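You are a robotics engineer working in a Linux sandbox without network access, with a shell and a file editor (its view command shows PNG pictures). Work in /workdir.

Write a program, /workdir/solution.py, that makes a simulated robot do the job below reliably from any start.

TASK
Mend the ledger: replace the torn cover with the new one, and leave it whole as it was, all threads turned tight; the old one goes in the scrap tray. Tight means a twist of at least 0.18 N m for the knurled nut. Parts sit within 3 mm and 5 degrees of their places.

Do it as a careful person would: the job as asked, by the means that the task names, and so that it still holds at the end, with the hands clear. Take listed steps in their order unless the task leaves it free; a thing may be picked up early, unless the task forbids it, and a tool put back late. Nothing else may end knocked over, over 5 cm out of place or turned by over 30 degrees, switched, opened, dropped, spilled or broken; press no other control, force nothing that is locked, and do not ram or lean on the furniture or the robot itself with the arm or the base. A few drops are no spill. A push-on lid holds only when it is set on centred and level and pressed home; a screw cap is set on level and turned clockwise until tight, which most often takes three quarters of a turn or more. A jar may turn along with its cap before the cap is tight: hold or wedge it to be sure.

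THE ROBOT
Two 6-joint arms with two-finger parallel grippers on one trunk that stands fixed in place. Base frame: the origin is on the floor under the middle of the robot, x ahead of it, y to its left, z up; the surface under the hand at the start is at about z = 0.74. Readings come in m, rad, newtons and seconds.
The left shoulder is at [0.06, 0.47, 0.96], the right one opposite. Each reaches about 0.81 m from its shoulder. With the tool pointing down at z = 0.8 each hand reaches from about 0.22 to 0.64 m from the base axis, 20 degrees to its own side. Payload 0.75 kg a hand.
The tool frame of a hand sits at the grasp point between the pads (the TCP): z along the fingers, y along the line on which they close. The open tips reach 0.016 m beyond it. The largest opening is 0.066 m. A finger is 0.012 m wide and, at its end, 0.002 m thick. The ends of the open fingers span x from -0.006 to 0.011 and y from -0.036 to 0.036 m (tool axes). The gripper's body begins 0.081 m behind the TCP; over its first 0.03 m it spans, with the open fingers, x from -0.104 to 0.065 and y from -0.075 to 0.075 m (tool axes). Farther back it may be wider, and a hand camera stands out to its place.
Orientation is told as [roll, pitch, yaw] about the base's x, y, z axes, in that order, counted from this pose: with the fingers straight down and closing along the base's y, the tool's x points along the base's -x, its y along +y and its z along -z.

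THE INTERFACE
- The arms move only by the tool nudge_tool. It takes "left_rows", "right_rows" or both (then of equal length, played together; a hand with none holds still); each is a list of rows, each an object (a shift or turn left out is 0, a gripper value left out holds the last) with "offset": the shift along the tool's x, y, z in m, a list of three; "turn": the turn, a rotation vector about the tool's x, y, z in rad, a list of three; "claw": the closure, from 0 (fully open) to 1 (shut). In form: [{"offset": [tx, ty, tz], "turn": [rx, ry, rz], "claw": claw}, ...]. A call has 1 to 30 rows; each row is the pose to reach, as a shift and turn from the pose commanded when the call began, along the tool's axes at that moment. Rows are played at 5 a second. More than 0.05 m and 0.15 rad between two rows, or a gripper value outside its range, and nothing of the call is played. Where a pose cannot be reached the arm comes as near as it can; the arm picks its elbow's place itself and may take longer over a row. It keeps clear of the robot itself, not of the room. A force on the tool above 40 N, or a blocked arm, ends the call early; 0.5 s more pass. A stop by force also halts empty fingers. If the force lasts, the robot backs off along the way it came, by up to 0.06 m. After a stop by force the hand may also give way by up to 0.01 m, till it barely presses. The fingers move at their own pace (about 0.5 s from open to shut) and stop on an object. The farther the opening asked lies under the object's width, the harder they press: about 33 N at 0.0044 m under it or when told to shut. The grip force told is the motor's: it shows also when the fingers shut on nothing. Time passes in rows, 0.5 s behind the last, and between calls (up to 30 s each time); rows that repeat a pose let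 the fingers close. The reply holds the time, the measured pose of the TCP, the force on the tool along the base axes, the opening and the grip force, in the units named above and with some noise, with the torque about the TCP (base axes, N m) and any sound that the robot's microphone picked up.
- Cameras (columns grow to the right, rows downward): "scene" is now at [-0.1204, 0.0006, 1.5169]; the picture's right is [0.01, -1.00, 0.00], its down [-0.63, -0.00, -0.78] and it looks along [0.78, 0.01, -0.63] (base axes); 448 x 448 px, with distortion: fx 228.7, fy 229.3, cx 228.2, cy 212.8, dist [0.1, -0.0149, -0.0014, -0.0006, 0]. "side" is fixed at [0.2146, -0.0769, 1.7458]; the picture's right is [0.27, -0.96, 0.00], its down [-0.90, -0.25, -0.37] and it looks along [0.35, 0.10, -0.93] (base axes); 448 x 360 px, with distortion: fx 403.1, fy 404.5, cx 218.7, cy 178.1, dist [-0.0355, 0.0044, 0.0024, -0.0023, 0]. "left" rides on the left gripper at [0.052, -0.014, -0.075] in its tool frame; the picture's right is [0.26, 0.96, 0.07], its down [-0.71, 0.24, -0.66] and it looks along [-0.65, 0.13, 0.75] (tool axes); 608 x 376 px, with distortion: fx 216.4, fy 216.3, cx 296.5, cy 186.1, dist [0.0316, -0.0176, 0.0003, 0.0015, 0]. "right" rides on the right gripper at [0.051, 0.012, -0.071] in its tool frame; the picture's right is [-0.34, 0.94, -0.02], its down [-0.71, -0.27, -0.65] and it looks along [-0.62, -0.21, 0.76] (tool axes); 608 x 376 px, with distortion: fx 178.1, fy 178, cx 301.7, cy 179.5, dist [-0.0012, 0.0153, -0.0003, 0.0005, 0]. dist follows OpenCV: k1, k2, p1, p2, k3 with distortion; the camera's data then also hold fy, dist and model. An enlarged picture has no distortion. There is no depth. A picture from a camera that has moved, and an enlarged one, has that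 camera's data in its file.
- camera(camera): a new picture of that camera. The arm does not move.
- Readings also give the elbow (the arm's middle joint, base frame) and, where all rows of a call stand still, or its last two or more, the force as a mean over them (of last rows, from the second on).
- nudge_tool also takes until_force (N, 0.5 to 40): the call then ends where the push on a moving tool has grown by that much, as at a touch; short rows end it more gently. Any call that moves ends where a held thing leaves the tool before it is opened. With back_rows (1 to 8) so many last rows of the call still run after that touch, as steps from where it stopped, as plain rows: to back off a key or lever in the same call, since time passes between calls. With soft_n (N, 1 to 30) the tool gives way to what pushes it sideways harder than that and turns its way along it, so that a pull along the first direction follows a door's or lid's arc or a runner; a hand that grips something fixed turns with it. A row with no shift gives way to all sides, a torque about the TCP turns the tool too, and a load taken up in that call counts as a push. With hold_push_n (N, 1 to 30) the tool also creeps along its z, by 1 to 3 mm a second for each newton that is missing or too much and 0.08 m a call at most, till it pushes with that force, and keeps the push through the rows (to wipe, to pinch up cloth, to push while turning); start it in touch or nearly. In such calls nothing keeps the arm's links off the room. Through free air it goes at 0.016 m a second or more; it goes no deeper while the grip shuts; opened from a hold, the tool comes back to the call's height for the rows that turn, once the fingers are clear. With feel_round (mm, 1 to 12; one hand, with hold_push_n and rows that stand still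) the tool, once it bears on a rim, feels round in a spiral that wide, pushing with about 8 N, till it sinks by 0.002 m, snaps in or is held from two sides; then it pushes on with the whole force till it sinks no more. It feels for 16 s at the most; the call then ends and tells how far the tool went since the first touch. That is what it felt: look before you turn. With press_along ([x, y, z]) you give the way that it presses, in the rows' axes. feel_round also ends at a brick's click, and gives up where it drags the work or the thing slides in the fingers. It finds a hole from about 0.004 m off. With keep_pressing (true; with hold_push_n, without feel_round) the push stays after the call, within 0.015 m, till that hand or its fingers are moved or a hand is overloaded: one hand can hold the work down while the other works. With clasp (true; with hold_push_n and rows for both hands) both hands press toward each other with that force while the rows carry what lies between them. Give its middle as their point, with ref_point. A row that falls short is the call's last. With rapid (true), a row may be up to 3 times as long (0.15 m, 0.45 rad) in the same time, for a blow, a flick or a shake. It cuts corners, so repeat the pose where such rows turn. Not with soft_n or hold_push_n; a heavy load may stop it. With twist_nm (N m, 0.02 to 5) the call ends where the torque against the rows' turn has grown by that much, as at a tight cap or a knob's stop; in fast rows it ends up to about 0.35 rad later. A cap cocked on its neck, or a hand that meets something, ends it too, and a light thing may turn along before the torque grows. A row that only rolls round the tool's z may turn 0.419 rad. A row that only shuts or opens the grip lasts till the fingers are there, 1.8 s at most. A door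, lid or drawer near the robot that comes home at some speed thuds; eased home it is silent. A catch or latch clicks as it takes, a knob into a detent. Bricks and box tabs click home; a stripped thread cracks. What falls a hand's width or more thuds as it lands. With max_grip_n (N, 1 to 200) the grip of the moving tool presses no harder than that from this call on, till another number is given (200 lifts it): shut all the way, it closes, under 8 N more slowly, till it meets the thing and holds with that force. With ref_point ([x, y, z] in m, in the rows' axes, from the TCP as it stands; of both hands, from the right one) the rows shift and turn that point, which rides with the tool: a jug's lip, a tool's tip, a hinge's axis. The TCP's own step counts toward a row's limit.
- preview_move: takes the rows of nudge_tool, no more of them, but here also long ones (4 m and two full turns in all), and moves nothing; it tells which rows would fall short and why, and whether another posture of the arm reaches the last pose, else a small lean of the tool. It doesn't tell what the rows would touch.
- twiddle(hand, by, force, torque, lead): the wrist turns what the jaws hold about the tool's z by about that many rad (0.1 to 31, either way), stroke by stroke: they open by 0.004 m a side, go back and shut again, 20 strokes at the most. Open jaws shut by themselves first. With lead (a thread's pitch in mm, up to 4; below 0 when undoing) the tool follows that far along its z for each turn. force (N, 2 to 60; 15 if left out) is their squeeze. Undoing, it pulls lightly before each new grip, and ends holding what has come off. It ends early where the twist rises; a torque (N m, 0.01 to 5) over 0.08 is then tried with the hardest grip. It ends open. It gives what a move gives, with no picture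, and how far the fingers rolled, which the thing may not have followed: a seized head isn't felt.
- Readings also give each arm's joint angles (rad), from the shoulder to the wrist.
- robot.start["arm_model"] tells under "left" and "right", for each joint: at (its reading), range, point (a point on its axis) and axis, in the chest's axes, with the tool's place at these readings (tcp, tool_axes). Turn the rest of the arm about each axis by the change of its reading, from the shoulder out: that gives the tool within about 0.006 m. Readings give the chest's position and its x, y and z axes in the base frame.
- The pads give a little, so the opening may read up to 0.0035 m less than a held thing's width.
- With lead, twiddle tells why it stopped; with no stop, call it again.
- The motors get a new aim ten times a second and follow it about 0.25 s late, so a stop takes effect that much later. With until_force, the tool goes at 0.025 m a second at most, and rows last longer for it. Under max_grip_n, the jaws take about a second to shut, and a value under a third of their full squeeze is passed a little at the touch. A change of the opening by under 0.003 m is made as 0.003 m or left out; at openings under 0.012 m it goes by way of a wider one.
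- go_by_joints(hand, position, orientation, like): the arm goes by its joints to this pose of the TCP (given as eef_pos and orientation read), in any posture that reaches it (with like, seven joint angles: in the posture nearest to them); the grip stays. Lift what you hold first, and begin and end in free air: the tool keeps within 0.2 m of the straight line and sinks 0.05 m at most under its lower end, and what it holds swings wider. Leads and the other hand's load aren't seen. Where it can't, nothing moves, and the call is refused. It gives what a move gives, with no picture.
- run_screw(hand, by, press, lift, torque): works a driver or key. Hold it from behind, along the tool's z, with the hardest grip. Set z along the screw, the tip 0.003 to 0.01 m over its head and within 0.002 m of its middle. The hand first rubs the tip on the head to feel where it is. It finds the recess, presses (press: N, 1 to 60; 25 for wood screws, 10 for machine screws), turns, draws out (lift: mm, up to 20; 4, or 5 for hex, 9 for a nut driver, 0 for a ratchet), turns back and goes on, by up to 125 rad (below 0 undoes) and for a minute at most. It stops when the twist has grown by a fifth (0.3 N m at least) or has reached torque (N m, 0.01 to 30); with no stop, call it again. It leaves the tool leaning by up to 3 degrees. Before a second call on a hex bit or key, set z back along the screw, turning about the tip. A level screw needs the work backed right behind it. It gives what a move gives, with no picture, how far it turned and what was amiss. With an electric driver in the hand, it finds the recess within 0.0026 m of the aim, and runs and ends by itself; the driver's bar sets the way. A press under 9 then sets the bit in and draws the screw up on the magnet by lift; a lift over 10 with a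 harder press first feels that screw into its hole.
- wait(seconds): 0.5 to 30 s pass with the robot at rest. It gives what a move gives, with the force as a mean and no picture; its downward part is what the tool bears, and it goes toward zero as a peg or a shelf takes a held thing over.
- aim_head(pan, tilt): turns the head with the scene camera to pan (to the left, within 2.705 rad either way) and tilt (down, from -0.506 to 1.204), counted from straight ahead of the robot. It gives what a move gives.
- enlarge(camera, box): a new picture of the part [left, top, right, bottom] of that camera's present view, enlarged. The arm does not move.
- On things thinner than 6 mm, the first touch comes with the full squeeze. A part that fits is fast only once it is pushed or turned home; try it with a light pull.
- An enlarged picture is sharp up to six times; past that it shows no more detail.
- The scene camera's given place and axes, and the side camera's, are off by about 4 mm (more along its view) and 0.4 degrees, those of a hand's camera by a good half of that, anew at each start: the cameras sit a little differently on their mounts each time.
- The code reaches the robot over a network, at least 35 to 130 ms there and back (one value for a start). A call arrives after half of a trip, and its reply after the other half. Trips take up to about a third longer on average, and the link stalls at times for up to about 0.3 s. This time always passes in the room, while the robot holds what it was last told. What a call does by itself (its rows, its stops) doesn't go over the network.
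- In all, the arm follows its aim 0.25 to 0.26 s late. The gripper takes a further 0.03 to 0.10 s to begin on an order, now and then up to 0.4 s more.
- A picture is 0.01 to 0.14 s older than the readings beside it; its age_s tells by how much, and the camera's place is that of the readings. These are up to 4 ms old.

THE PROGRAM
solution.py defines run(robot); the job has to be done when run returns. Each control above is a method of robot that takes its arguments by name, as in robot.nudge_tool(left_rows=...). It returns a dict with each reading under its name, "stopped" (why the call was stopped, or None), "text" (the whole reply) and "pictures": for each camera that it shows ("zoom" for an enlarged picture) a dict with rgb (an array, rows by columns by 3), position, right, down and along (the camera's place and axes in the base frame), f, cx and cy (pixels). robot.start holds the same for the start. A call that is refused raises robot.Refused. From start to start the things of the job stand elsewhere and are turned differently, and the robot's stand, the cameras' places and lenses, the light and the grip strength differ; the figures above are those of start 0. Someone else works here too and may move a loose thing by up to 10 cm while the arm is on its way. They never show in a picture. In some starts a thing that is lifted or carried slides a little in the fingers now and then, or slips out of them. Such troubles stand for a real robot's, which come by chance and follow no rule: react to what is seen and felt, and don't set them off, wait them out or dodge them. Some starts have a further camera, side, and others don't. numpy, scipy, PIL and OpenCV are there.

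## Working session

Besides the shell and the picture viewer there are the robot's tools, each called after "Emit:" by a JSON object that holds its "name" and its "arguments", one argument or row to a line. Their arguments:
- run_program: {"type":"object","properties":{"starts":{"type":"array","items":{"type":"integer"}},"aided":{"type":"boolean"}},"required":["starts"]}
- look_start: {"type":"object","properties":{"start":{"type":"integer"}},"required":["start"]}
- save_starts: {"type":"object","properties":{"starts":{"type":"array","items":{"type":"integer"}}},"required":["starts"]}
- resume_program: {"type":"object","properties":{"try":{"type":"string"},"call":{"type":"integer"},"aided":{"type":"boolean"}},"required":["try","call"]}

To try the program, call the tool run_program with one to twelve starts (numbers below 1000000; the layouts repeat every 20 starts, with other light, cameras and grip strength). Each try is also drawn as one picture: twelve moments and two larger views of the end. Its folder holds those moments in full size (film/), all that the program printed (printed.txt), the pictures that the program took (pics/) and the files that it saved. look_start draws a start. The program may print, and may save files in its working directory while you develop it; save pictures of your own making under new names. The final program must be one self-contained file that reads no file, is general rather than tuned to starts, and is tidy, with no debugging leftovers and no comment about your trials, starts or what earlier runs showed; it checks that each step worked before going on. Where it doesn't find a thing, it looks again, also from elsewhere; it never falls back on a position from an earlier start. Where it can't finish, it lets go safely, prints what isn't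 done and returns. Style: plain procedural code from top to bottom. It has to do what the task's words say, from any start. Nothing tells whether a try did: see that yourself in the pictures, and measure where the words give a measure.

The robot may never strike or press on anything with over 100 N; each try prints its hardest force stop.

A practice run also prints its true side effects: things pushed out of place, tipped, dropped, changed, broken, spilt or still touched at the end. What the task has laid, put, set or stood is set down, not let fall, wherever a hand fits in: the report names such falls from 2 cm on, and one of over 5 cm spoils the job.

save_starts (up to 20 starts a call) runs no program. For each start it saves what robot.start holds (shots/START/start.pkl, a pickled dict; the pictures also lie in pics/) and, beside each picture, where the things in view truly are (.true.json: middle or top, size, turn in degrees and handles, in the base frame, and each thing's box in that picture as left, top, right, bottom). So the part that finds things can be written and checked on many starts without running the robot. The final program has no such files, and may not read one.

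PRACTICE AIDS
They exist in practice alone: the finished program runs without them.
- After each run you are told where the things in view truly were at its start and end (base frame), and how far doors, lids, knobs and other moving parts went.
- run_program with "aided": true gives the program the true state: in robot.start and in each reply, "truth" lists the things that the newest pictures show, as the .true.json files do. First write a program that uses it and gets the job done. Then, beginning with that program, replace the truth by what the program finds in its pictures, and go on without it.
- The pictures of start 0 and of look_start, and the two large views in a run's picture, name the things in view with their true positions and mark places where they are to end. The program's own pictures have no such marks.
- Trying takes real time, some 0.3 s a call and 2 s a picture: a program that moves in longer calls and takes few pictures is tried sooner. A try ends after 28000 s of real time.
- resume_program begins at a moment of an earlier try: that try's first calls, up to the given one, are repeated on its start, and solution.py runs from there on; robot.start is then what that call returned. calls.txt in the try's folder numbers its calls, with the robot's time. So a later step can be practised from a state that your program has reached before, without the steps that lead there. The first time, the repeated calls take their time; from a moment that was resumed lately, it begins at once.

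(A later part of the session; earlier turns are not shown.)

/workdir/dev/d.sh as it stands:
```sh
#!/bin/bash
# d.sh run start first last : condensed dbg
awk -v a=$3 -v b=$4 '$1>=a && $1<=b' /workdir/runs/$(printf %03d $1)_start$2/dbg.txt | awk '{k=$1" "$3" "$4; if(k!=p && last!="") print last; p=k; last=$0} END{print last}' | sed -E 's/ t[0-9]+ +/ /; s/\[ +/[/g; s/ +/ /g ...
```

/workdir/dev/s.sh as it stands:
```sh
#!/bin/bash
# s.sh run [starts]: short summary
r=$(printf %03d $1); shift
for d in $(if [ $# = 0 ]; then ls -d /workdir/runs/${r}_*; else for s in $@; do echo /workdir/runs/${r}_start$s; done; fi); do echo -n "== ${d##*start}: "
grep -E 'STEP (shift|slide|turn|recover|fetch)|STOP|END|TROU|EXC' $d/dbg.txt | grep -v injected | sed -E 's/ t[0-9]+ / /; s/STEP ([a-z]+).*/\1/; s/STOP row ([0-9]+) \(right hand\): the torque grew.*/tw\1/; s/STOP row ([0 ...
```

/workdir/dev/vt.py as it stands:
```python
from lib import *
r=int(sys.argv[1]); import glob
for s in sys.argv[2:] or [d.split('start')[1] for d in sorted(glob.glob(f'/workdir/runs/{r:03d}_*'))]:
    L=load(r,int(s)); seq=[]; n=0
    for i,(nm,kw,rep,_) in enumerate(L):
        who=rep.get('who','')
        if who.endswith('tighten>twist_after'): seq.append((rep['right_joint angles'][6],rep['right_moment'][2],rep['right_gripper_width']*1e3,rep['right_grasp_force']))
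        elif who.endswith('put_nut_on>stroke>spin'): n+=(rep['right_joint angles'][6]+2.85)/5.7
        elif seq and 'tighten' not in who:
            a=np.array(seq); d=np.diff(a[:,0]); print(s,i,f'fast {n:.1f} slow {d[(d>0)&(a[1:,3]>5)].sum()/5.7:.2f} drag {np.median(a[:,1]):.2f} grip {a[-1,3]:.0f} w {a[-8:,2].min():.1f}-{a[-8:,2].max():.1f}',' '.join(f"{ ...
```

Emit:
{"name": "run_program", "arguments": {
  "starts": [210,211,212,213,214,215,216,217,218,219],
  "aided": true
}}

```text
start 210: the program ran to its end; ended at 482 s after 412 calls; force stops 0; side effects: none; picture: runs/056_start210/film.png
truly, at the start (base frame, m): back board middle [0.497, -0.111, 0.767], turned -98.0 degrees; page section middle [0.497, -0.112, 0.748], turned -98.0 degrees; page section middle [0.497, -0.112, 0.757], turned -98.0 degrees; page section middle [0.497, -0.112, 0.765], turned -98.0 degrees; new cover middle [0.476, -0.186, 0.744], turned -111.0 degrees; knurled nut middle [0.429, -0.163, 0.793], turned 135.0 degrees; knurled nut middle [0.548, -0.179, 0.794], turned 121.0 degrees; torn cover middle [0.497, -0.111, 0.777], turned -98.0 degrees; scrap tray top [0.547, 0.135, 0.74], turned 172.0 degrees; partition middle [0.619, -0.55, 0.82], turned -87.0 degrees; partition middle [0.666, -0.547, 0.82], turned -87.0 degrees; grooved shelf middle [0.464, -0.637, 0.755], turned -87.0 degrees; scrap tray middle [0.547, 0.135, 0.755], turned 172.0 degrees
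truly, at the end (base frame, m): back board middle [0.497, -0.111, 0.767], turned -98.0 degrees; page section middle [0.497, -0.112, 0.748], turned -98.0 degrees; page section middle [0.497, -0.112, 0.757], turned -98.0 degrees; page section middle [0.497, -0.112, 0.765], turned -98.0 degrees; new cover middle [0.476, -0.186, 0.744], turned -111.0 degrees; knurled nut middle [0.429, -0.163, 0.793], turned 135.0 degrees; knurled nut middle [0.548, -0.179, 0.794], turned 121.0 degrees; torn cover middle [0.497, -0.111, 0.777], turned -98.0 degrees; scrap tray top [0.547, 0.135, 0.74], turned 172.0 degrees; guide card middle [0.357, 0.678, 0.79], turned -87.0 degrees; guide card middle [0.355, 0.715, 0.79], turned -87.0 degrees; guide card middle [0.352, 0.751, 0.79], turned -87.0 degrees; partition middle [0.619, -0.55, 0.82], turned -87.0 degrees; partition middle [0.666, -0.547, 0.82], turned -87.0 degrees; guide card middle [0.35, 0.788, 0.79], turned -87.0 degrees; guide stand middle [0.35, 0.789, 0.749], turned -87.0 degrees
Not done: making room, taking the first nut off, taking the second nut off, scrapping the torn cover, fitting the new cover, screwing the first nut tight, screwing the second nut tight, retightening the first nut, retightening the second nut, probe, probe, putting the ledger back in its place

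start 211: the program ran to its end; ended at 1411 s after 1073 calls; force stops 0; side effects: none; picture: runs/056_start211/film.png
truly, at the start (base frame, m): back board middle [0.452, 0.029, 0.775], turned -85.0 degrees; page section middle [0.452, 0.027, 0.754], turned -85.0 degrees; page section middle [0.452, 0.027, 0.764], turned -85.0 degrees; page section middle [0.452, 0.027, 0.773], turned -85.0 degrees; new cover middle [0.461, -0.142, 0.754], turned -85.0 degrees; knurled nut middle [0.392, -0.043, 0.805], turned 179.0 degrees; knurled nut middle [0.523, -0.032, 0.803], turned -85.0 degrees; torn cover middle [0.452, 0.029, 0.787], turned -85.0 degrees; scrap tray top [0.553, 0.345, 0.75], turned -81.0 degrees
truly, at the end (base frame, m): back board middle [0.45, 0.03, 0.775], turned -85.0 degrees; page section middle [0.45, 0.029, 0.754], turned -85.0 degrees; page section middle [0.45, 0.029, 0.764], turned -85.0 degrees; page section middle [0.45, 0.029, 0.773], turned -85.0 degrees; new cover middle [0.451, 0.03, 0.787], turned -85.0 degrees; knurled nut middle [0.391, -0.043, 0.803], turned -59.0 degrees; knurled nut middle [0.522, -0.03, 0.803], turned 29.0 degrees; torn cover middle [0.555, 0.331, 0.758], turned 100.0 degrees; scrap tray top [0.553, 0.345, 0.75], turned -81.0 degrees; guide card middle [0.407, 0.589, 0.795], turned -94.0 degrees; guide card middle [0.409, 0.622, 0.795], turned -94.0 degrees; guide card middle [0.412, 0.656, 0.795], turned -94.0 degrees; guide card middle [0.414, 0.69, 0.795], turned -94.0 degrees; guide card middle [0.417, 0.724, 0.795], turned -94.0 degrees; partition middle [0.542, -0.641, 0.828], turned -91.0 degrees; guide stand middle [0.414, 0.691, 0.758], turned -94.0 degrees

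start 212: the program ran to its end; ended at 1572 s after 1149 calls; force stops 0; side effects: none; picture: runs/056_start212/film.png
truly, at the start (base frame, m): back board middle [0.453, -0.012, 0.767], turned -103.0 degrees; page section middle [0.452, -0.013, 0.748], turned -103.0 degrees; page section middle [0.452, -0.013, 0.757], turned -103.0 degrees; page section middle [0.452, -0.013, 0.765], turned -103.0 degrees; new cover middle [0.408, -0.293, 0.748], turned -93.0 degrees; knurled nut middle [0.38, -0.057, 0.792], turned -103.0 degrees; knurled nut middle [0.497, -0.084, 0.793], turned -158.0 degrees; torn cover middle [0.453, -0.012, 0.777], turned -103.0 degrees; scrap tray top [0.511, 0.241, 0.744], turned -97.0 degrees; scrap tray middle [0.511, 0.241, 0.759], turned -97.0 degrees; leaflet middle [0.799, -0.003, 0.871], turned -94.0 degrees; partition middle [0.513, -0.668, 0.823], turned -93.0 degrees
truly, at the end (base frame, m): back board middle [0.456, -0.016, 0.767], turned -104.0 degrees; page section middle [0.455, -0.017, 0.748], turned -103.0 degrees; page section middle [0.455, -0.017, 0.757], turned -103.0 degrees; page section middle [0.455, -0.017, 0.765], turned -103.0 degrees; new cover middle [0.456, -0.015, 0.777], turned -103.0 degrees; knurled nut middle [0.383, -0.061, 0.792], turned -85.0 degrees; knurled nut middle [0.499, -0.089, 0.792], turned -145.0 degrees; torn cover middle [0.512, 0.24, 0.752], turned 83.0 degrees; scrap tray top [0.511, 0.241, 0.744], turned -97.0 degrees; guide card middle [0.382, 0.578, 0.797], turned -93.0 degrees; guide card middle [0.384, 0.617, 0.797], turned -93.0 degrees; guide card middle [0.386, 0.656, 0.797], turned -93.0 degrees; guide card middle [0.388, 0.695, 0.797], turned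 -93.0 degrees; guide card middle [0.39, 0.734, 0.797], turned -93.0 degrees; guide stand middle [0.388, 0.695, 0.754], turned -93.0 degrees; partition middle [0.513, -0.668, 0.823], turned -93.0 degrees

start 213: the program ran to its end; ended at 1371 s after 1038 calls; force stops 0; side effects: none; picture: runs/056_start213/film.png
truly, at the start (base frame, m): back board middle [0.421, -0.034, 0.772], turned -76.0 degrees; page section middle [0.422, -0.035, 0.752], turned -76.0 degrees; page section middle [0.422, -0.035, 0.761], turned -76.0 degrees; new cover middle [0.56, -0.306, 0.752], turned -76.0 degrees; knurled nut middle [0.376, -0.11, 0.798], turned -76.0 degrees; knurled nut middle [0.497, -0.081, 0.799], turned 78.0 degrees; torn cover middle [0.421, -0.034, 0.783], turned -76.0 degrees; scrap tray top [0.407, 0.254, 0.747], turned -88.0 degrees; scrap tray middle [0.407, 0.254, 0.76], turned -88.0 degrees; leaflet middle [0.73, 0.048, 0.873], turned -87.0 degrees
truly, at the end (base frame, m): back board middle [0.423, -0.035, 0.772], turned -76.0 degrees; page section middle [0.424, -0.037, 0.752], turned -76.0 degrees; page section middle [0.424, -0.036, 0.761], turned -77.0 degrees; page section middle [0.423, -0.036, 0.77], turned -76.0 degrees; new cover middle [0.423, -0.035, 0.783], turned -76.0 degrees; knurled nut middle [0.378, -0.112, 0.798], turned 162.0 degrees; knurled nut middle [0.499, -0.082, 0.798], turned -53.0 degrees; torn cover middle [0.409, 0.25, 0.755], turned 92.0 degrees; scrap tray top [0.407, 0.254, 0.747], turned -88.0 degrees; guide card middle [0.289, 0.517, 0.793], turned -115.0 degrees; guide card middle [0.303, 0.547, 0.793], turned -115.0 degrees; guide card middle [0.318, 0.577, 0.793], turned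 -115.0 degrees; guide card middle [0.332, 0.607, 0.793], turned -115.0 degrees; guide card middle [0.346, 0.638, 0.793], turned -115.0 degrees; guide stand middle [0.332, 0.609, 0.756], turned -115.0 degrees; guide card middle [0.36, 0.668, 0.793], turned -115.0 degrees

start 214: the program ran to its end; ended at 1496 s after 1096 calls; force stops 0; side effects: none; picture: runs/056_start214/film.png
truly, at the start (base frame, m): back board middle [0.423, -0.015, 0.779], turned -103.0 degrees; page section middle [0.423, -0.016, 0.76], turned -103.0 degrees; page section middle [0.423, -0.016, 0.769], turned -103.0 degrees; page section middle [0.423, -0.016, 0.777], turned -103.0 degrees; new cover middle [0.457, -0.093, 0.756], turned -92.0 degrees; knurled nut middle [0.353, -0.059, 0.805], turned 12.0 degrees; knurled nut middle [0.466, -0.085, 0.803], turned -103.0 degrees; torn cover middle [0.423, -0.015, 0.789], turned -103.0 degrees; scrap tray top [0.554, 0.241, 0.753], turned -112.0 degrees; scrap tray middle [0.554, 0.241, 0.767], turned -112.0 degrees
truly, at the end (base frame, m): back board middle [0.403, -0.021, 0.775], turned -116.0 degrees; page section middle [0.403, -0.022, 0.757], turned -117.0 degrees; page section middle [0.403, -0.022, 0.765], turned -117.0 degrees; page section middle [0.403, -0.022, 0.774], turned -117.0 degrees; new cover middle [0.404, -0.021, 0.785], turned -116.0 degrees; knurled nut middle [0.325, -0.048, 0.8], turned 108.0 degrees; knurled nut middle [0.429, -0.1, 0.8], turned -13.0 degrees; torn cover middle [0.551, 0.232, 0.76], turned 67.0 degrees; scrap tray top [0.554, 0.241, 0.753], turned -112.0 degrees; grooved shelf middle [0.424, -0.646, 0.769], turned -95.0 degrees; guide card middle [0.502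, 0.645, 0.802], turned -94.0 degrees; guide card middle [0.505, 0.681, 0.802], turned -94.0 degrees; guide card middle [0.507, 0.717, 0.802], turned -94.0 degrees; partition middle [0.598, -0.612, 0.832], turned -94.0 degrees; guide card middle [0.51, 0.753, 0.802], turned -94.0 degrees; partition middle [0.643, -0.616, 0.832], turned -94.0 degrees

start 215: the program ran to its end; ended at 1483 s after 1130 calls; force stops 0; side effects: none; picture: runs/056_start215/film.png
truly, at the start (base frame, m): back board middle [0.467, -0.163, 0.76], turned -142.0 degrees; page section middle [0.465, -0.165, 0.741], turned -142.0 degrees; page section middle [0.465, -0.164, 0.75], turned -142.0 degrees; page section middle [0.465, -0.164, 0.758], turned -142.0 degrees; new cover middle [0.446, -0.294, 0.738], turned -104.0 degrees; knurled nut middle [0.383, -0.154, 0.785], turned 51.0 degrees; knurled nut middle [0.456, -0.246, 0.786], turned -142.0 degrees; torn cover middle [0.467, -0.163, 0.77], turned -142.0 degrees; scrap tray top [0.525, 0.177, 0.735], turned -102.0 degrees; partition middle [0.531, -0.655, 0.814], turned -96.0 degrees; scrap tray middle [0.525, 0.177, 0.748], turned -102.0 degrees; partition middle [0.577, -0.66, 0.814], turned -96.0 degrees
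truly, at the end (base frame, m): back board middle [0.459, -0.17, 0.757], turned -146.0 degrees; page section middle [0.458, -0.171, 0.738], turned -145.0 degrees; page section middle [0.458, -0.17, 0.747], turned -145.0 degrees; page section middle [0.458, -0.171, 0.755], turned -145.0 degrees; new cover middle [0.459, -0.17, 0.767], turned -146.0 degrees; knurled nut middle [0.377, -0.155, 0.782], turned -51.0 degrees; knurled nut middle [0.443, -0.252, 0.782], turned 112.0 degrees; torn cover middle [0.522, 0.176, 0.742], turned 78.0 degrees; scrap tray top [0.525, 0.177, 0.735], turned -102.0 degrees; guide card middle [0.464, 0.609, 0.781], turned -96.0 degrees; guide card middle [0.467, 0.643, 0.781], turned -96.0 degrees; guide card middle [0.471, 0.677, 0.781], turned -96.0 degrees; partition middle [0.531, -0.655, 0.814], turned -96.0 degrees; grooved shelf middle [0.363, -0.714, 0.75], turned -96.0 degrees; guide card middle [0.474, 0.711, 0.781], turned -96.0 degrees; guide card middle [0.478, 0.745, 0.781], turned -96.0 degrees

start 216: the program ran to its end; ended at 1244 s after 938 calls; force stops 0; side effects: none; picture: runs/056_start216/film.png
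truly, at the start (base frame, m): back board middle [0.449, -0.043, 0.778], turned -105.0 degrees; page section middle [0.449, -0.045, 0.757], turned -105.0 degrees; page section middle [0.449, -0.045, 0.767], turned -105.0 degrees; page section middle [0.449, -0.045, 0.776], turned -105.0 degrees; new cover middle [0.456, -0.226, 0.754], turned -84.0 degrees; knurled nut middle [0.368, -0.09, 0.807], turned -105.0 degrees; knurled nut middle [0.495, -0.124, 0.808], turned 59.0 degrees; torn cover middle [0.449, -0.043, 0.789], turned -105.0 degrees; scrap tray top [0.449, 0.289, 0.75], turned -98.0 degrees; scrap tray middle [0.449, 0.289, 0.764], turned -98.0 degrees; leaflet middle [0.771, 0.003, 0.882], turned -87.0 degrees; guide card middle [0.352, 0.509, 0.8], turned -63.0 degrees; guide card middle [0.336, 0.541, 0.8], turned -63.0 degrees
truly, at the end (base frame, m): back board middle [0.443, -0.054, 0.776], turned -111.0 degrees; page section middle [0.442, -0.056, 0.755], turned -111.0 degrees; page section middle [0.442, -0.055, 0.764], turned -111.0 degrees; page section middle [0.442, -0.055, 0.774], turned -111.0 degrees; new cover middle [0.444, -0.054, 0.787], turned -112.0 degrees; knurled nut middle [0.357, -0.093, 0.804], turned 171.0 degrees; knurled nut middle [0.48, -0.14, 0.804], turned -60.0 degrees; torn cover middle [0.448, 0.28, 0.759], turned 81.0 degrees; scrap tray top [0.449, 0.289, 0.75], turned -98.0 degrees; guide card middle [0.336, 0.541, 0.8], turned -63.0 degrees; guide card middle [0.319, 0.574, 0.8], turned -63.0 degrees; guide card middle [0.352, 0.509, 0.8], turned -63.0 degrees; guide card middle [0.303, 0.607, 0.8], turned -63.0 degrees; guide card middle [0.286, 0.64, 0.8], turned -63.0 degrees; guide card middle [0.269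, 0.673, 0.8], turned -63.0 degrees; guide stand middle [0.302, 0.608, 0.759], turned -63.0 degrees

start 217: the program ran to its end; ended at 1398 s after 1041 calls; force stops 0; side effects: none; picture: runs/056_start217/film.png
truly, at the start (base frame, m): back board middle [0.515, -0.082, 0.765], turned -97.0 degrees; page section middle [0.515, -0.084, 0.746], turned -97.0 degrees; page section middle [0.515, -0.084, 0.755], turned -97.0 degrees; new cover middle [0.612, -0.277, 0.745], turned -67.0 degrees; knurled nut middle [0.445, -0.137, 0.793], turned -38.0 degrees; knurled nut middle [0.569, -0.153, 0.792], turned -97.0 degrees; torn cover middle [0.515, -0.082, 0.776], turned -97.0 degrees; scrap tray top [0.518, 0.233, 0.741], turned -61.0 degrees; scrap tray middle [0.518, 0.233, 0.755], turned -61.0 degrees
truly, at the end (base frame, m): back board middle [0.516, -0.083, 0.765], turned -97.0 degrees; page section middle [0.515, -0.085, 0.746], turned -97.0 degrees; page section middle [0.515, -0.085, 0.755], turned -97.0 degrees; page section middle [0.515, -0.084, 0.764], turned -97.0 degrees; new cover middle [0.517, -0.084, 0.776], turned -97.0 degrees; knurled nut middle [0.446, -0.138, 0.792], turned -31.0 degrees; knurled nut middle [0.57, -0.154, 0.792], turned -81.0 degrees; torn cover middle [0.524, 0.22, 0.749], turned 119.0 degrees; scrap tray top [0.518, 0.233, 0.741], turned -61.0 degrees; guide card middle [0.424, 0.595, 0.787], turned -90.0 degrees; guide card middle [0.424, 0.629, 0.787], turned -90.0 degrees; guide card middle [0.424, 0.662, 0.787], turned -90.0 degrees; guide card middle [0.424, 0.696, 0.787], turned -90.0 degrees; guide card middle [0.424, 0.73, 0.787], turned -90.0 degrees; guide stand middle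 [0.424, 0.697, 0.749], turned -90.0 degrees; guide card middle [0.424, 0.764, 0.787], turned -90.0 degrees

start 218: the program ran to its end; ended at 1711 s after 1317 calls; force stops 0; side effects: none; picture: runs/056_start218/film.png
truly, at the start (base frame, m): back board middle [0.478, -0.204, 0.763], turned -116.0 degrees; page section middle [0.477, -0.206, 0.744], turned -116.0 degrees; page section middle [0.477, -0.205, 0.753], turned -116.0 degrees; page section middle [0.477, -0.205, 0.762], turned -116.0 degrees; new cover middle [0.51, -0.333, 0.74], turned -120.0 degrees; knurled nut middle [0.395, -0.233, 0.792], turned -116.0 degrees; knurled nut middle [0.507, -0.286, 0.793], turned 131.0 degrees; torn cover middle [0.478, -0.203, 0.774], turned -116.0 degrees; scrap tray top [0.465, 0.159, 0.736], turned -119.0 degrees; scrap tray middle [0.465, 0.159, 0.749], turned -119.0 degrees; partition middle [0.474, -0.743, 0.815], turned -96.0 degrees; partition middle [0.519, -0.748, 0.815], turned -96.0 degrees
truly, at the end (base frame, m): back board middle [0.462, -0.209, 0.76], turned -123.0 degrees; page section middle [0.461, -0.21, 0.74], turned -123.0 degrees; page section middle [0.462, -0.21, 0.749], turned -123.0 degrees; page section middle [0.462, -0.21, 0.758], turned -123.0 degrees; new cover middle [0.462, -0.209, 0.771], turned -123.0 degrees; knurled nut middle [0.376, -0.228, 0.786], turned 153.0 degrees; knurled nut middle [0.48, -0.296, 0.786], turned 49.0 degrees; torn cover middle [0.462, 0.156, 0.744], turned 60.0 degrees; scrap tray top [0.465, 0.159, 0.736], turned -119.0 degrees; guide card middle [0.402, 0.512, 0.787], turned -96.0 degrees; guide card middle [0.406, 0.549, 0.787], turned -96.0 degrees;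 guide card middle [0.409, 0.586, 0.787], turned -96.0 degrees; guide card middle [0.413, 0.624, 0.787], turned -96.0 degrees; guide card middle [0.417, 0.661, 0.787], turned -96.0 degrees; guide stand middle [0.413, 0.625, 0.745], turned -96.0 degrees; guide card middle [0.42, 0.698, 0.787], turned -96.0 degrees

start 219: the program ran to its end; ended at 1295 s after 952 calls; force stops 0; side effects: none; picture: runs/056_start219/film.png
truly, at the start (base frame, m): back board middle [0.423, 0.062, 0.772], turned -93.0 degrees; page section middle [0.423, 0.061, 0.752], turned -93.0 degrees; page section middle [0.423, 0.061, 0.761], turned -93.0 degrees; page section middle [0.423, 0.061, 0.77], turned -93.0 degrees; new cover middle [0.58, -0.249, 0.752], turned -83.0 degrees; knurled nut middle [0.358, 0.004, 0.8], turned 123.0 degrees; knurled nut middle [0.481, -0.004, 0.799], turned -169.0 degrees; torn cover middle [0.423, 0.062, 0.783], turned -93.0 degrees; scrap tray top [0.481, 0.324, 0.748], turned -84.0 degrees; scrap tray middle [0.481, 0.324, 0.76], turned -84.0 degrees; guide card middle [0.464, 0.591, 0.8], turned -102.0 degrees
truly, at the end (base frame, m): back board middle [0.424, 0.06, 0.772], turned -93.0 degrees; page section middle [0.423, 0.058, 0.752], turned -93.0 degrees; page section middle [0.423, 0.058, 0.761], turned -93.0 degrees; page section middle [0.423, 0.058, 0.77], turned -93.0 degrees; new cover middle [0.425, 0.06, 0.783], turned -93.0 degrees; knurled nut middle [0.359, 0.001, 0.798], turned -126.0 degrees; knurled nut middle [0.482, -0.006, 0.798], turned -40.0 degrees; torn cover middle [0.484, 0.323, 0.756], turned 96.0 degrees; scrap tray top [0.481, 0.324, 0.748], turned -84.0 degrees; guide card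 middle [0.464, 0.591, 0.8], turned -102.0 degrees; guide card middle [0.472, 0.628, 0.8], turned -102.0 degrees; partition middle [0.534, -0.617, 0.827], turned -95.0 degrees; grooved shelf middle [0.356, -0.696, 0.765], turned -107.0 degrees; guide card middle [0.48, 0.665, 0.8], turned -102.0 degrees; guide card middle [0.488, 0.702, 0.8], turned -102.0 degrees; partition middle [0.58, -0.621, 0.827], turned -95.0 degrees
```

```bash
cd /workdir/dev; ./s.sh 56 | cut -c1-700; for d in /workdir/runs/056_*; do grep -h PROBE $d/dbg.txt | sed -E "s/^[0-9]+ t[0-9]+ PROBE/${d##*start}/"; done; python vt.py 56 | cut -c1-130
```

```text
== 210: 93 slide|101 T:slide_new_cover>take_cover>look|116 slide|124 T:slide_new_cover>take_cover>look|136 slide|144 T:slide_new_cover>take_cover>look|156 slide|164 T:slide_new_cover>take_cover>look|176 slide|184 T:slide_new_cover>take_cover>look|196 slide|204 T:slide_new_cover>take_cover>look|216 slide|224 T:slide_new_cover>take_cover>look|236 slide|244 T:slide_new_cover>take_cover>look|256 slide|264 T:slide_new_cover>take_cover>look|276 slide|284 T:slide_new_cover>take_cover>look|296 slide|304 T:slide_new_cover>take_cover>look|316 slide|324 T:slide_new_cover>take_cover>look|336 slide|344 T:slide_new_cover>take_cover>look|356 slide|364 T:slide_new_cover>take_cover>look|376 slide|384 T:slide
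== 211: 90 slide|112 shift|1047 shift|1073 END real 1799 cpu 71|
== 212: 90 shift|1123 shift|1149 END real 1915 cpu 64|
== 213: 90 shift|1013 shift|1038 END real 1772 cpu 88|
== 214: 95 shift|121 slide|144 shift|1096 END real 1815 cpu 78|
== 215: 90 slide|1130 END real 1902 cpu 59|
== 216: 93 slide|938 END real 1499 cpu 66|
== 217: 90 slide|113 shift|1015 shift|1041 END real 1649 cpu 87|
== 218: 90 slide|249 lost10|249 T:move_over>glide>note_command|261 recover|276 turn|303 recover|424 lost15|424 T:move_over>glide>note_command|563 tw16|1317 END real 2160 cpu 83|
== 219: 90 shift|926 shift|952 END real 1546 cpu 62|
211 nut0 0.09 13/0 18/0 31/0 40/0 38/1 44/2 44/3 44/4
211 nut1 0.08 38/0 37/1 38/1 37/1 25/1 26/1 25/1 29/1 16/1 11/1 10/1 20/1 18/0 32/0 40/0 37/1 44/2 48/3 52/4
212 nut0 0.11 15/0 18/0 6/0 22/0 25/0 45/0 41/1 43/2 44/2 29/3 37/3 33/3 37/3 37/3 31/3 22/3 10/3 6/3 17/3 6/3 14/3 28/3 28/4
212 nut1 0.11 20/0 43/2 45/1 45/2 39/2 37/2 34/2 34/2 34/2 31/2 26/2 16/3 16/3 20/3 8/3 4/3 11/3 22/3 24/3 37/3 38/3 45/3 41/3 43/3
213 nut0 0.1 39/0 45/1 43/2 44/3 48/3 45/4
213 nut1 0.09 39/0 49/1 41/1 37/1 40/1 38/1 28/1 30/1 23/1 21/2 19/2 15/2 14/2 7/2 14/2 22/2 29/2 37/2 49/2 59/3 47/3 42/3 45/4
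214 nut0 0.13 29/0 32/1 28/1 18/1 25/1 20/1 10/1 18/1 5/1 22/1 16/1 34/0 39/1 35/1 42/3 34/4
214 nut1 0.11 11/0 13/0 16/0 24/0 30/0 34/0 35/0 45/1 41/2 41/3 40/4
215 nut0 0.09 23/0 20/0 27/0 16/0 22/0 23/0 11/0 13/0 12/0 14/0 36/0 42/1 41/1 46/1 45/1 37/1 39/1 39/2 34/2 29/1 19/1 16/1 28/1 19/1
215 nut1 0.08 26/0 36/0 22/0 18/0 22/0 10/0 22/0 12/0 8/0 24/0 22/1 37/1 50/1 45/1 54/2 44/2 44/2 32/2 38/2 26/2 25/3 34/3 20/3 29/3
216 nut0 0.11 2/0 8/0 20/0 31/1 38/1 48/0 55/1 55/2 45/2 50/2 45/2 38/3 40/3 43/3 25/3 17/3 23/3 16/3 25/3 25/3 33/2 19/3 30/3 36/3
216 nut1 0.12 28/0 29/0 24/0 24/0 22/0 17/0 12/0 15/0 1/0 17/0 12/0 31/1 43/1 47/1 42/1 42/1 39/0 43/1 41/1 29/1 36/1 6/1 15/1 16/1
217 nut0 0.1 16/0 23/0 17/0 8/0 14/0 27/0 34/0 38/1 36/2 43/3 50/4
217 nut1 0.1 37/0 36/0 37/0 33/0 25/0 28/0 27/0 8/0 20/0 21/0 1/0 17/0 20/1 27/1 39/1 40/1 53/1 44/1 46/1 36/1 42/1 26/1 28/1 25/2
218 nut0 0.12 17/0 18/0 20/0 18/0 2/0 17/0 19/0 24/0 36/0 33/0 41/1 57/2 55/3 37/3 44/3 30/3 41/3 24/3 25/3 30/3 19/3 28/3 17/3 9/3
218 nut1 0.11 24/1 33/1 18/1 23/1 19/1 9/1 1/1 21/1 26/1 18/1 39/1 48/1 55/0 43/0 38/1 40/1 43/1 28/1 37/1 27/1 21/1 26/1 29/1 12/1
219 nut0 0.09 28/0 23/0 28/0 20/0 20/0 12/0 16/0 4/0 14/0 13/0 19/0 40/0 34/1 46/2 48/3 45/4
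219 nut1 0.09 9/0 14/0 7/0 18/0 19/0 38/0 33/1 41/1 40/1 41/3 44/3 40/4
211 643 fast 4.0 slow 2.80 drag 0.12 grip 31 w 27.1-27.6 +7 +12 +13 +11 +21 29 25 26 22 24 28 32 39 35
211 855 fast 4.0 slow 2.81 drag 0.12 grip 31 w 27.4-27.4 +9 +10 +5 +17 +7 +17 +15 +17 +22 23 27 34 42 45
211 890 fast 0.0 slow 0.02 drag 0.12 grip 32 w 26.9-44.4 7 9 16 9 12 42 44
211 926 fast 0.0 slow 0.02 drag 0.10 grip 31 w 27.6-44.2 10 9 7 10 12 47 38
212 635 fast 4.0 slow 3.14 drag 0.13 grip 33 w 24.5-25.2 19 +20 +20 +21 +21 +32 32 41 35 33 29 30 43 48
212 909 fast 4.0 slow 3.12 drag 0.14 grip 32 w 24.5-24.8 12 17 19 +16 +14 +18 +16 +28 24 25 34 37 44 43
212 943 fast 0.0 slow 0.03 drag 0.15 grip 33 w 24.5-43.5 13 10 13 18 9 29 50 49
212 979 fast 0.0 slow 0.02 drag 0.13 grip 33 w 24.8-44.5 5 9 13 13 14 54 48
213 619 fast 4.0 slow 2.61 drag 0.12 grip 32 w 25.6-26.0 +17 +8 +11 +13 +25 26 30 26 39 33 15 34 37 42
213 823 fast 4.0 slow 2.46 drag 0.12 grip 33 w 25.6-25.6 +11 +8 +10 +7 +10 +11 +8 +8 +15 +22 31 36 44 58
213 857 fast 0.0 slow 0.02 drag 0.08 grip 33 w 26.0-43.6 6 13 8 8 8 39 44
213 891 fast 0.0 slow 0.02 drag 0.14 grip 33 w 26.0-44.0 15 6 13 14 4 48 51
214 675 fast 4.0 slow 2.85 drag 0.14 grip 32 w 23.5-23.8 +16 +23 26 24 23 21 27 24 32 28 29 31 44 50
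214 897 fast 4.0 slow 2.83 drag 0.13 grip 33 w 23.5-23.5 +13 +10 +7 +19 +13 +12 +13 +20 +21 +28 32 37 34 47
214 936 fast 0.0 slow 0.06 drag 0.16 grip 32 w 23.5-44.4 8 10 16 11 9 33 14 33 31 42 48
214 972 fast 0.0 slow 0.03 drag 0.14 grip 33 w 23.5-43.5 13 6 14 14 14 33 44 53
215 650 fast 4.0 slow 3.44 drag 0.11 grip 33 w 23.9-24.2 +9 +9 +8 +12 +10 +17 +24 23 24 26 34 34 39 48
215 910 fast 4.0 slow 3.46 drag 0.10 grip 31 w 23.9-24.5 +7 +5 +4 +9 +7 +9 +9 +5 +9 +13 +20 36 30 35
215 945 fast 0.0 slow 0.04 drag 0.12 grip 33 w 24.2-44.0 11 3 8 12 5 29 18 35 40
215 984 fast 0.0 slow 0.06 drag 0.17 grip 33 w 23.9-44.0 15 13 5 17 13 35 33 16 35 43 50
216 555 fast 4.0 slow 1.14 drag 0.16 grip 32 w 27.6-27.6 13 16 19 18 20 +18 +23 +28 24 31 26 42 46 46
216 703 fast 4.0 slow 1.20 drag 0.15 grip 32 w 27.1-27.4 17 10 18 19 18 20 +18 +13 +16 +21 +19 +41 53 57
216 753 fast 0.0 slow 0.38 drag 0.17 grip 32 w 26.9-27.6 +23 +19 +17 +14 +13 +15 +11 +26 39 29 20 28 35 47
216 792 fast 0.0 slow 0.06 drag 0.23 grip 32 w 26.9-44.2 14 13 12 15 14 31 29 23 36 56 58
217 621 fast 4.0 slow 2.00 drag 0.14 grip 32 w 25.5-26.1 9 6 12 10 18 27 25 30 28 37 24 21 36 39
217 810 fast 4.0 slow 1.99 drag 0.14 grip 33 w 25.9-44.0 +19 13 9 10 6 14 12 20 23 19 22 31 40 45
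217 847 fast 0.0 slow 0.04 drag 0.11 grip 32 w 25.5-43.9 8 8 9 11 9 27 28 39 45
217 887 fast 0.0 slow 0.06 drag 0.27 grip 33 w 25.5-44.5 12 13 12 10 16 36 34 27 31 41 41
218 847 fast 2.7 slow 4.73 drag 0.14 grip 30 w 25.4-25.8 +12 +10 +11 +10 +7 +12 +13 +17 +34 16 32 37 32 45
218 1098 fast 4.0 slow 3.46 drag 0.13 grip 30 w 25.4-25.8 +11 +7 +11 +11 +12 +13 +17 +20 +31 29 32 35 39 47
218 1134 fast 0.0 slow 0.03 drag 0.18 grip 30 w 25.4-44.3 15 8 15 19 17 38 44 44
218 1173 fast 0.0 slow 0.04 drag 0.16 grip 29 w 25.4-44.3 11 9 12 10 16 38 31 20 44
219 564 fast 4.0 slow 1.64 drag 0.12 grip 33 w 25.7-25.7 +4 +8 +-2 +9 +9 +10 +6 +9 +12 +17 +19 +24 38 40
219 726 fast 4.0 slow 1.70 drag 0.11 grip 33 w 25.4-25.4 +12 +9 +8 +9 +13 +7 +5 +11 +11 +11 +15 +19 +35 45
219 766 fast 0.0 slow 0.04 drag 0.14 grip 33 w 25.1-44.3 6 14 5 7 7 23 32 31 39
219 802 fast 0.0 slow 0.03 drag 0.11 grip 33 w 25.1-44.3 9 5 12 8 10 19 46 48
```

```bash
cd /workdir/dev; ./d.sh 56 210 0 135 | head -70; cat src/i_room.py
```

```text
0 STEP ready_right
7 fit ledger+ 0.81 244 d [0. -0. 0.] [-0. -0. 0.] -> [471.8 -167. 740.5] -8.1 18.2
8 fit new 0.75 139 d [0.3 0. -0.4] [0. 0. 0.] -> [440.9 -239.3 732.5] -20.7 0.0
41 cal right [0.67 0.58 0.65 0.56 0.56 0.53 0.48 0.69 0.67 0.62] [0.2 0.11 0.16 0.21 0.14 0.1 0.21 0.12 0.1 0.2 ] 
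41 fit ledger+ 0.79 242 d [5.5 -0.8 -5.7] [-0. 0. -0.] -> [478.5 -169.6 734.2] -7.9 1.1
41 STEP ready_left
48 fit tray 0.94 192 d [-0. 0. 0.] [0. 0. -0.] -> [529.7 138.6 734.6] -98.2 0.0
81 cal left [0.91 0.93 0.9 0.91 0.97 0.85 0.87 0.89 0.87 0.93 0.83] [0.32 0.15 0.16 0.18 0.16 0.23 0.15 0.18 0.19 0.21 0.14] 
81 STEP make_room
88 fit ledger+ 0.86 232 d [-0. 0. 0.] [-0. 0. -0.] -> [473.7 -167.5 736.9] -7.9 0.9
89 fit tray 0.95 187 d [-0. 0. 0.] [0. 0. 0.] -> [530.9 138.8 733.4] -98.1 0.0
90 fit new 0.67 140 d [0. -0. -0.] [0. 0. 0.] -> [439.8 -239.4 733.8] -20.8 0.0
91 fit new 0.68 140 d [0. -0. -0.] [0. 0. 0.] -> [439.9 -239.5 733.5] -20.8 0.0
92 fit new 0.68 140 d [0. -0. -0.] [0. 0. -0.] -> [439.9 -239.5 733.6] -20.8 0.0
93 fit new 0.64 138 d [0. -0. -0.] [0. 0. -0.] -> [439.8 -239.5 733.6] -20.8 0.0
93 STEP slide_new_cover (-0.025, 0.0)
98 fit new 0.33 99 d [-0.5 0.4 0. ] [0. 0. -0.3] -> [439.6 -239. 733.6] -21.1 0.0
101 fit new 0.35 99 d [-1. 0.1 0.2] [0. -0. -0.2] -> [439. -239. 733.8] -21.0 0.0
101 TROUBLE the new cover isn't where it was attempt>make_room>slide_new_cover>take_cover>look
104 STEP make_room
111 fit ledger+ 0.85 235 d [-0. 0. 0.] [0. 0. 0.] -> [473.5 -167.6 737.1] -7.9 0.9
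112 fit tray 0.95 185 d [0. 0. 0.] [0. 0. 0.] -> [530.8 138.8 733.4] -98.2 0.0
113 fit new 0.69 142 d [0. -0. -0.] [0. 0. -0.] -> [440.3 -239.8 732.7] -20.8 0.0
114 fit new 0.68 139 d [0. -0. -0.] [0. 0. -0.] -> [439.9 -239.5 733.6] -20.8 0.0
115 fit new 0.67 139 d [0. -0. -0.] [0. 0. -0.] -> [439.9 -239.5 733.6] -20.8 0.0
116 fit new 0.67 139 d [0. -0. -0.] [0. 0. 0.] -> [439.9 -239.5 733.6] -20.8 0.0
116 STEP slide_new_cover (-0.025, 0.0)
121 fit new 0.39 99 d [0. 0.4 0. ] [0. -0. -0.5] -> [440.5 -239.4 732.8] -21.3 0.0
124 fit new 0.36 99 d [-1.3 0.4 0.3] [-0. -0.1 -0.2] -> [439.3 -238.9 733.1] -21.0 0.1
124 TROUBLE the new cover isn't where it was attempt>make_room>slide_new_cover>take_cover>look
127 STEP make_room
134 fit ledger+ 0.84 235 d [-0. 0. 0.] [0. 0. 0.] -> [473.7 -167.6 736.9] -7.9 0.9
135 fit tray 0.95 185 d [0. -0. 0.] [0. 0. -0.] -> [530.8 138.8 733.4] -98.2 0.0


# ---------------------------------------------------------------- room on the table

FINGER_ROOM = 0.062


def footprint(name, pose):
    """Points spread over a thing's underside."""
    corners = SHAPES[name][0][0] * size[name]
    xs, ys, _ = np.linspace(corners.min(0), corners.max(0), 2 + int(np.ptp(corners) / 0.022)).T
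    return carry(pose, [(x, y, 0) for x in xs for y in ys])


def gap_to(name, pose, points):
    """How far points lie from a thing's footprint; below zero inside it."""
    corners = SHAPES[name][0][0][:, :2] * size[name][:2]
    local = (points[..., :2] - pose[:2, 3]) @ level(pose)[:2, :2]
    beyond = np.maximum(corners.min(0) - local, local - corners.max(0))
    return norm(np.maximum(beyond, 0)) + np.minimum(beyond.max(-1), 0)


def height_under(points, names):
    """The height of the topmost of these things, or of the table, under each point."""
    heights = np.full(len(points), table["height"])
    for name in names:
        local = carry(inv(place[name]), points) / size[name]
        for corners, _, _ in SHAPES[name]:
            inside = ((local > corners.min(0)) & (local < corners.max(0)))[:, :2].all(1)
            heights = np.maximum(heights, inside * carry(place[name], corners * size[name])[:, 2].max())
    return heights


def map_room():
    """Map how far each spot is from the table's edge and from foreign things, and from these alone."""
    known = np.zeros(MAP_SHAPE, np.uint8)
    for _, ring, _, _ in outlines(place, table["view"]["pose"][:3, 3]):
        paint(known, ring, 1)
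    free = cv2.morphologyEx(table["bare"] | cv2.dilate(known, np.ones((9, 9))), cv2.MORPH_CLOSE, np.ones((5, 5)))
    before = np.uint8(np.cumsum(table["top"], 0) < 4)
    inside, outside = (cv2.distanceTransform(np.uint8(free & table["top"] == side), cv2.DIST_L2, 5) for side in (1, 0))
    table["room"] = CELL * (inside - outside)
    table["headroom"] = CELL * cv2.distanceTransform(free | before, cv2.DIST_L2, 5)


def mapped(key, points):
    cells = np.clip(np.rint((points[..., :2] - MAP_CORNER) / CELL), 0, np.subtract(MAP_SHAPE, 1)).astype(int)
    return table[key][cells[..., 0], cells[..., 1]]


def on_table(pose):
    return at(z=table["height"] - pose[2, 3]) @ level(pose)


def free_pose(hand, name, others, reach):
    """The nearest pose at which a thing lies on the table, within reach and at given gaps from the others."""
    middle = footprint(name, at()).mean(0)
    handles = [(x * size[name][0] * (name == "ledger"), 0, 0) for x in POST_X]
    steps = 0.03 * np.sinh(np.linspace(-3, 3, 51))
    shifts = np.stack(np.meshgrid(steps, steps, 0), -1).reshape(-1, 1, 3)
    found = []
    for yaw in np.linspace(-0.42, 0.42, 13):
        pose = on_table(place[name]) @ at(*middle) @ about(z=yaw) @ at(*-middle)
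        body, grips = footprint(name, pose) + shifts, carry(pose, handles) + shifts
        room = mapped("room", body.mean(1, keepdims=True))
        margins = [room - 0.06 - middle[1] * (name != "ledger") / 2, 10 * (room - 0.04),
                   mapped("headroom", body) - 0.01, mapped("headroom", grips) - 0.1,
                   reach - reach_of(hand, grips), reach_of(hand, grips) - 0.25]
        for other, there, gap in others:
            margins += [gap_to(other, there, body) - gap, gap_to(other, there, grips) - FINGER_ROOM - 0.006]
        lack = np.maximum(-np.transpose([margin.min(1) for margin in margins]), 0)
        cost = 30 * norm(lack) + np.hypot(norm(shifts[:, 0]), 0.1 * yaw)
        found.append((cost.min(), at(*shifts[cost.argmin(), 0]) @ pose))
    return min(found, key=lambda entry: entry[0])[1]


def neighbours(name):
    return [(other, place[other], 0.05 if other.startswith("nut") else 0.025) for other in place if other != name]


def spare_spot(hand, name):
    return free_pose(hand, name, neighbours(name), 0.525)


def set_down(robot, hand, pose):
    """Set what a hand holds on the table, with the hand straight over or under this pose."""
    name, in_hand = held[hand]
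    pose = at(z=table["height"] - corners_of([name], {name: pose @ in_hand})[:, 2].min()) @ pose
    move_over(robot, hand, at(z=0.02) @ pose)
    touch_down(robot, hand, pose)
    let_go(robot, hand, NUT_OPENING)


def lay_aside(robot, hand):
    """Set what a hand holds down on the nearest free spot."""
    name = held[hand][0]
    spot = spare_spot(hand, name)
    set_down(robot, hand, nut_over(spot[:3, 3]) if name.startswith("nut") else holding_at(hand, spot))
```

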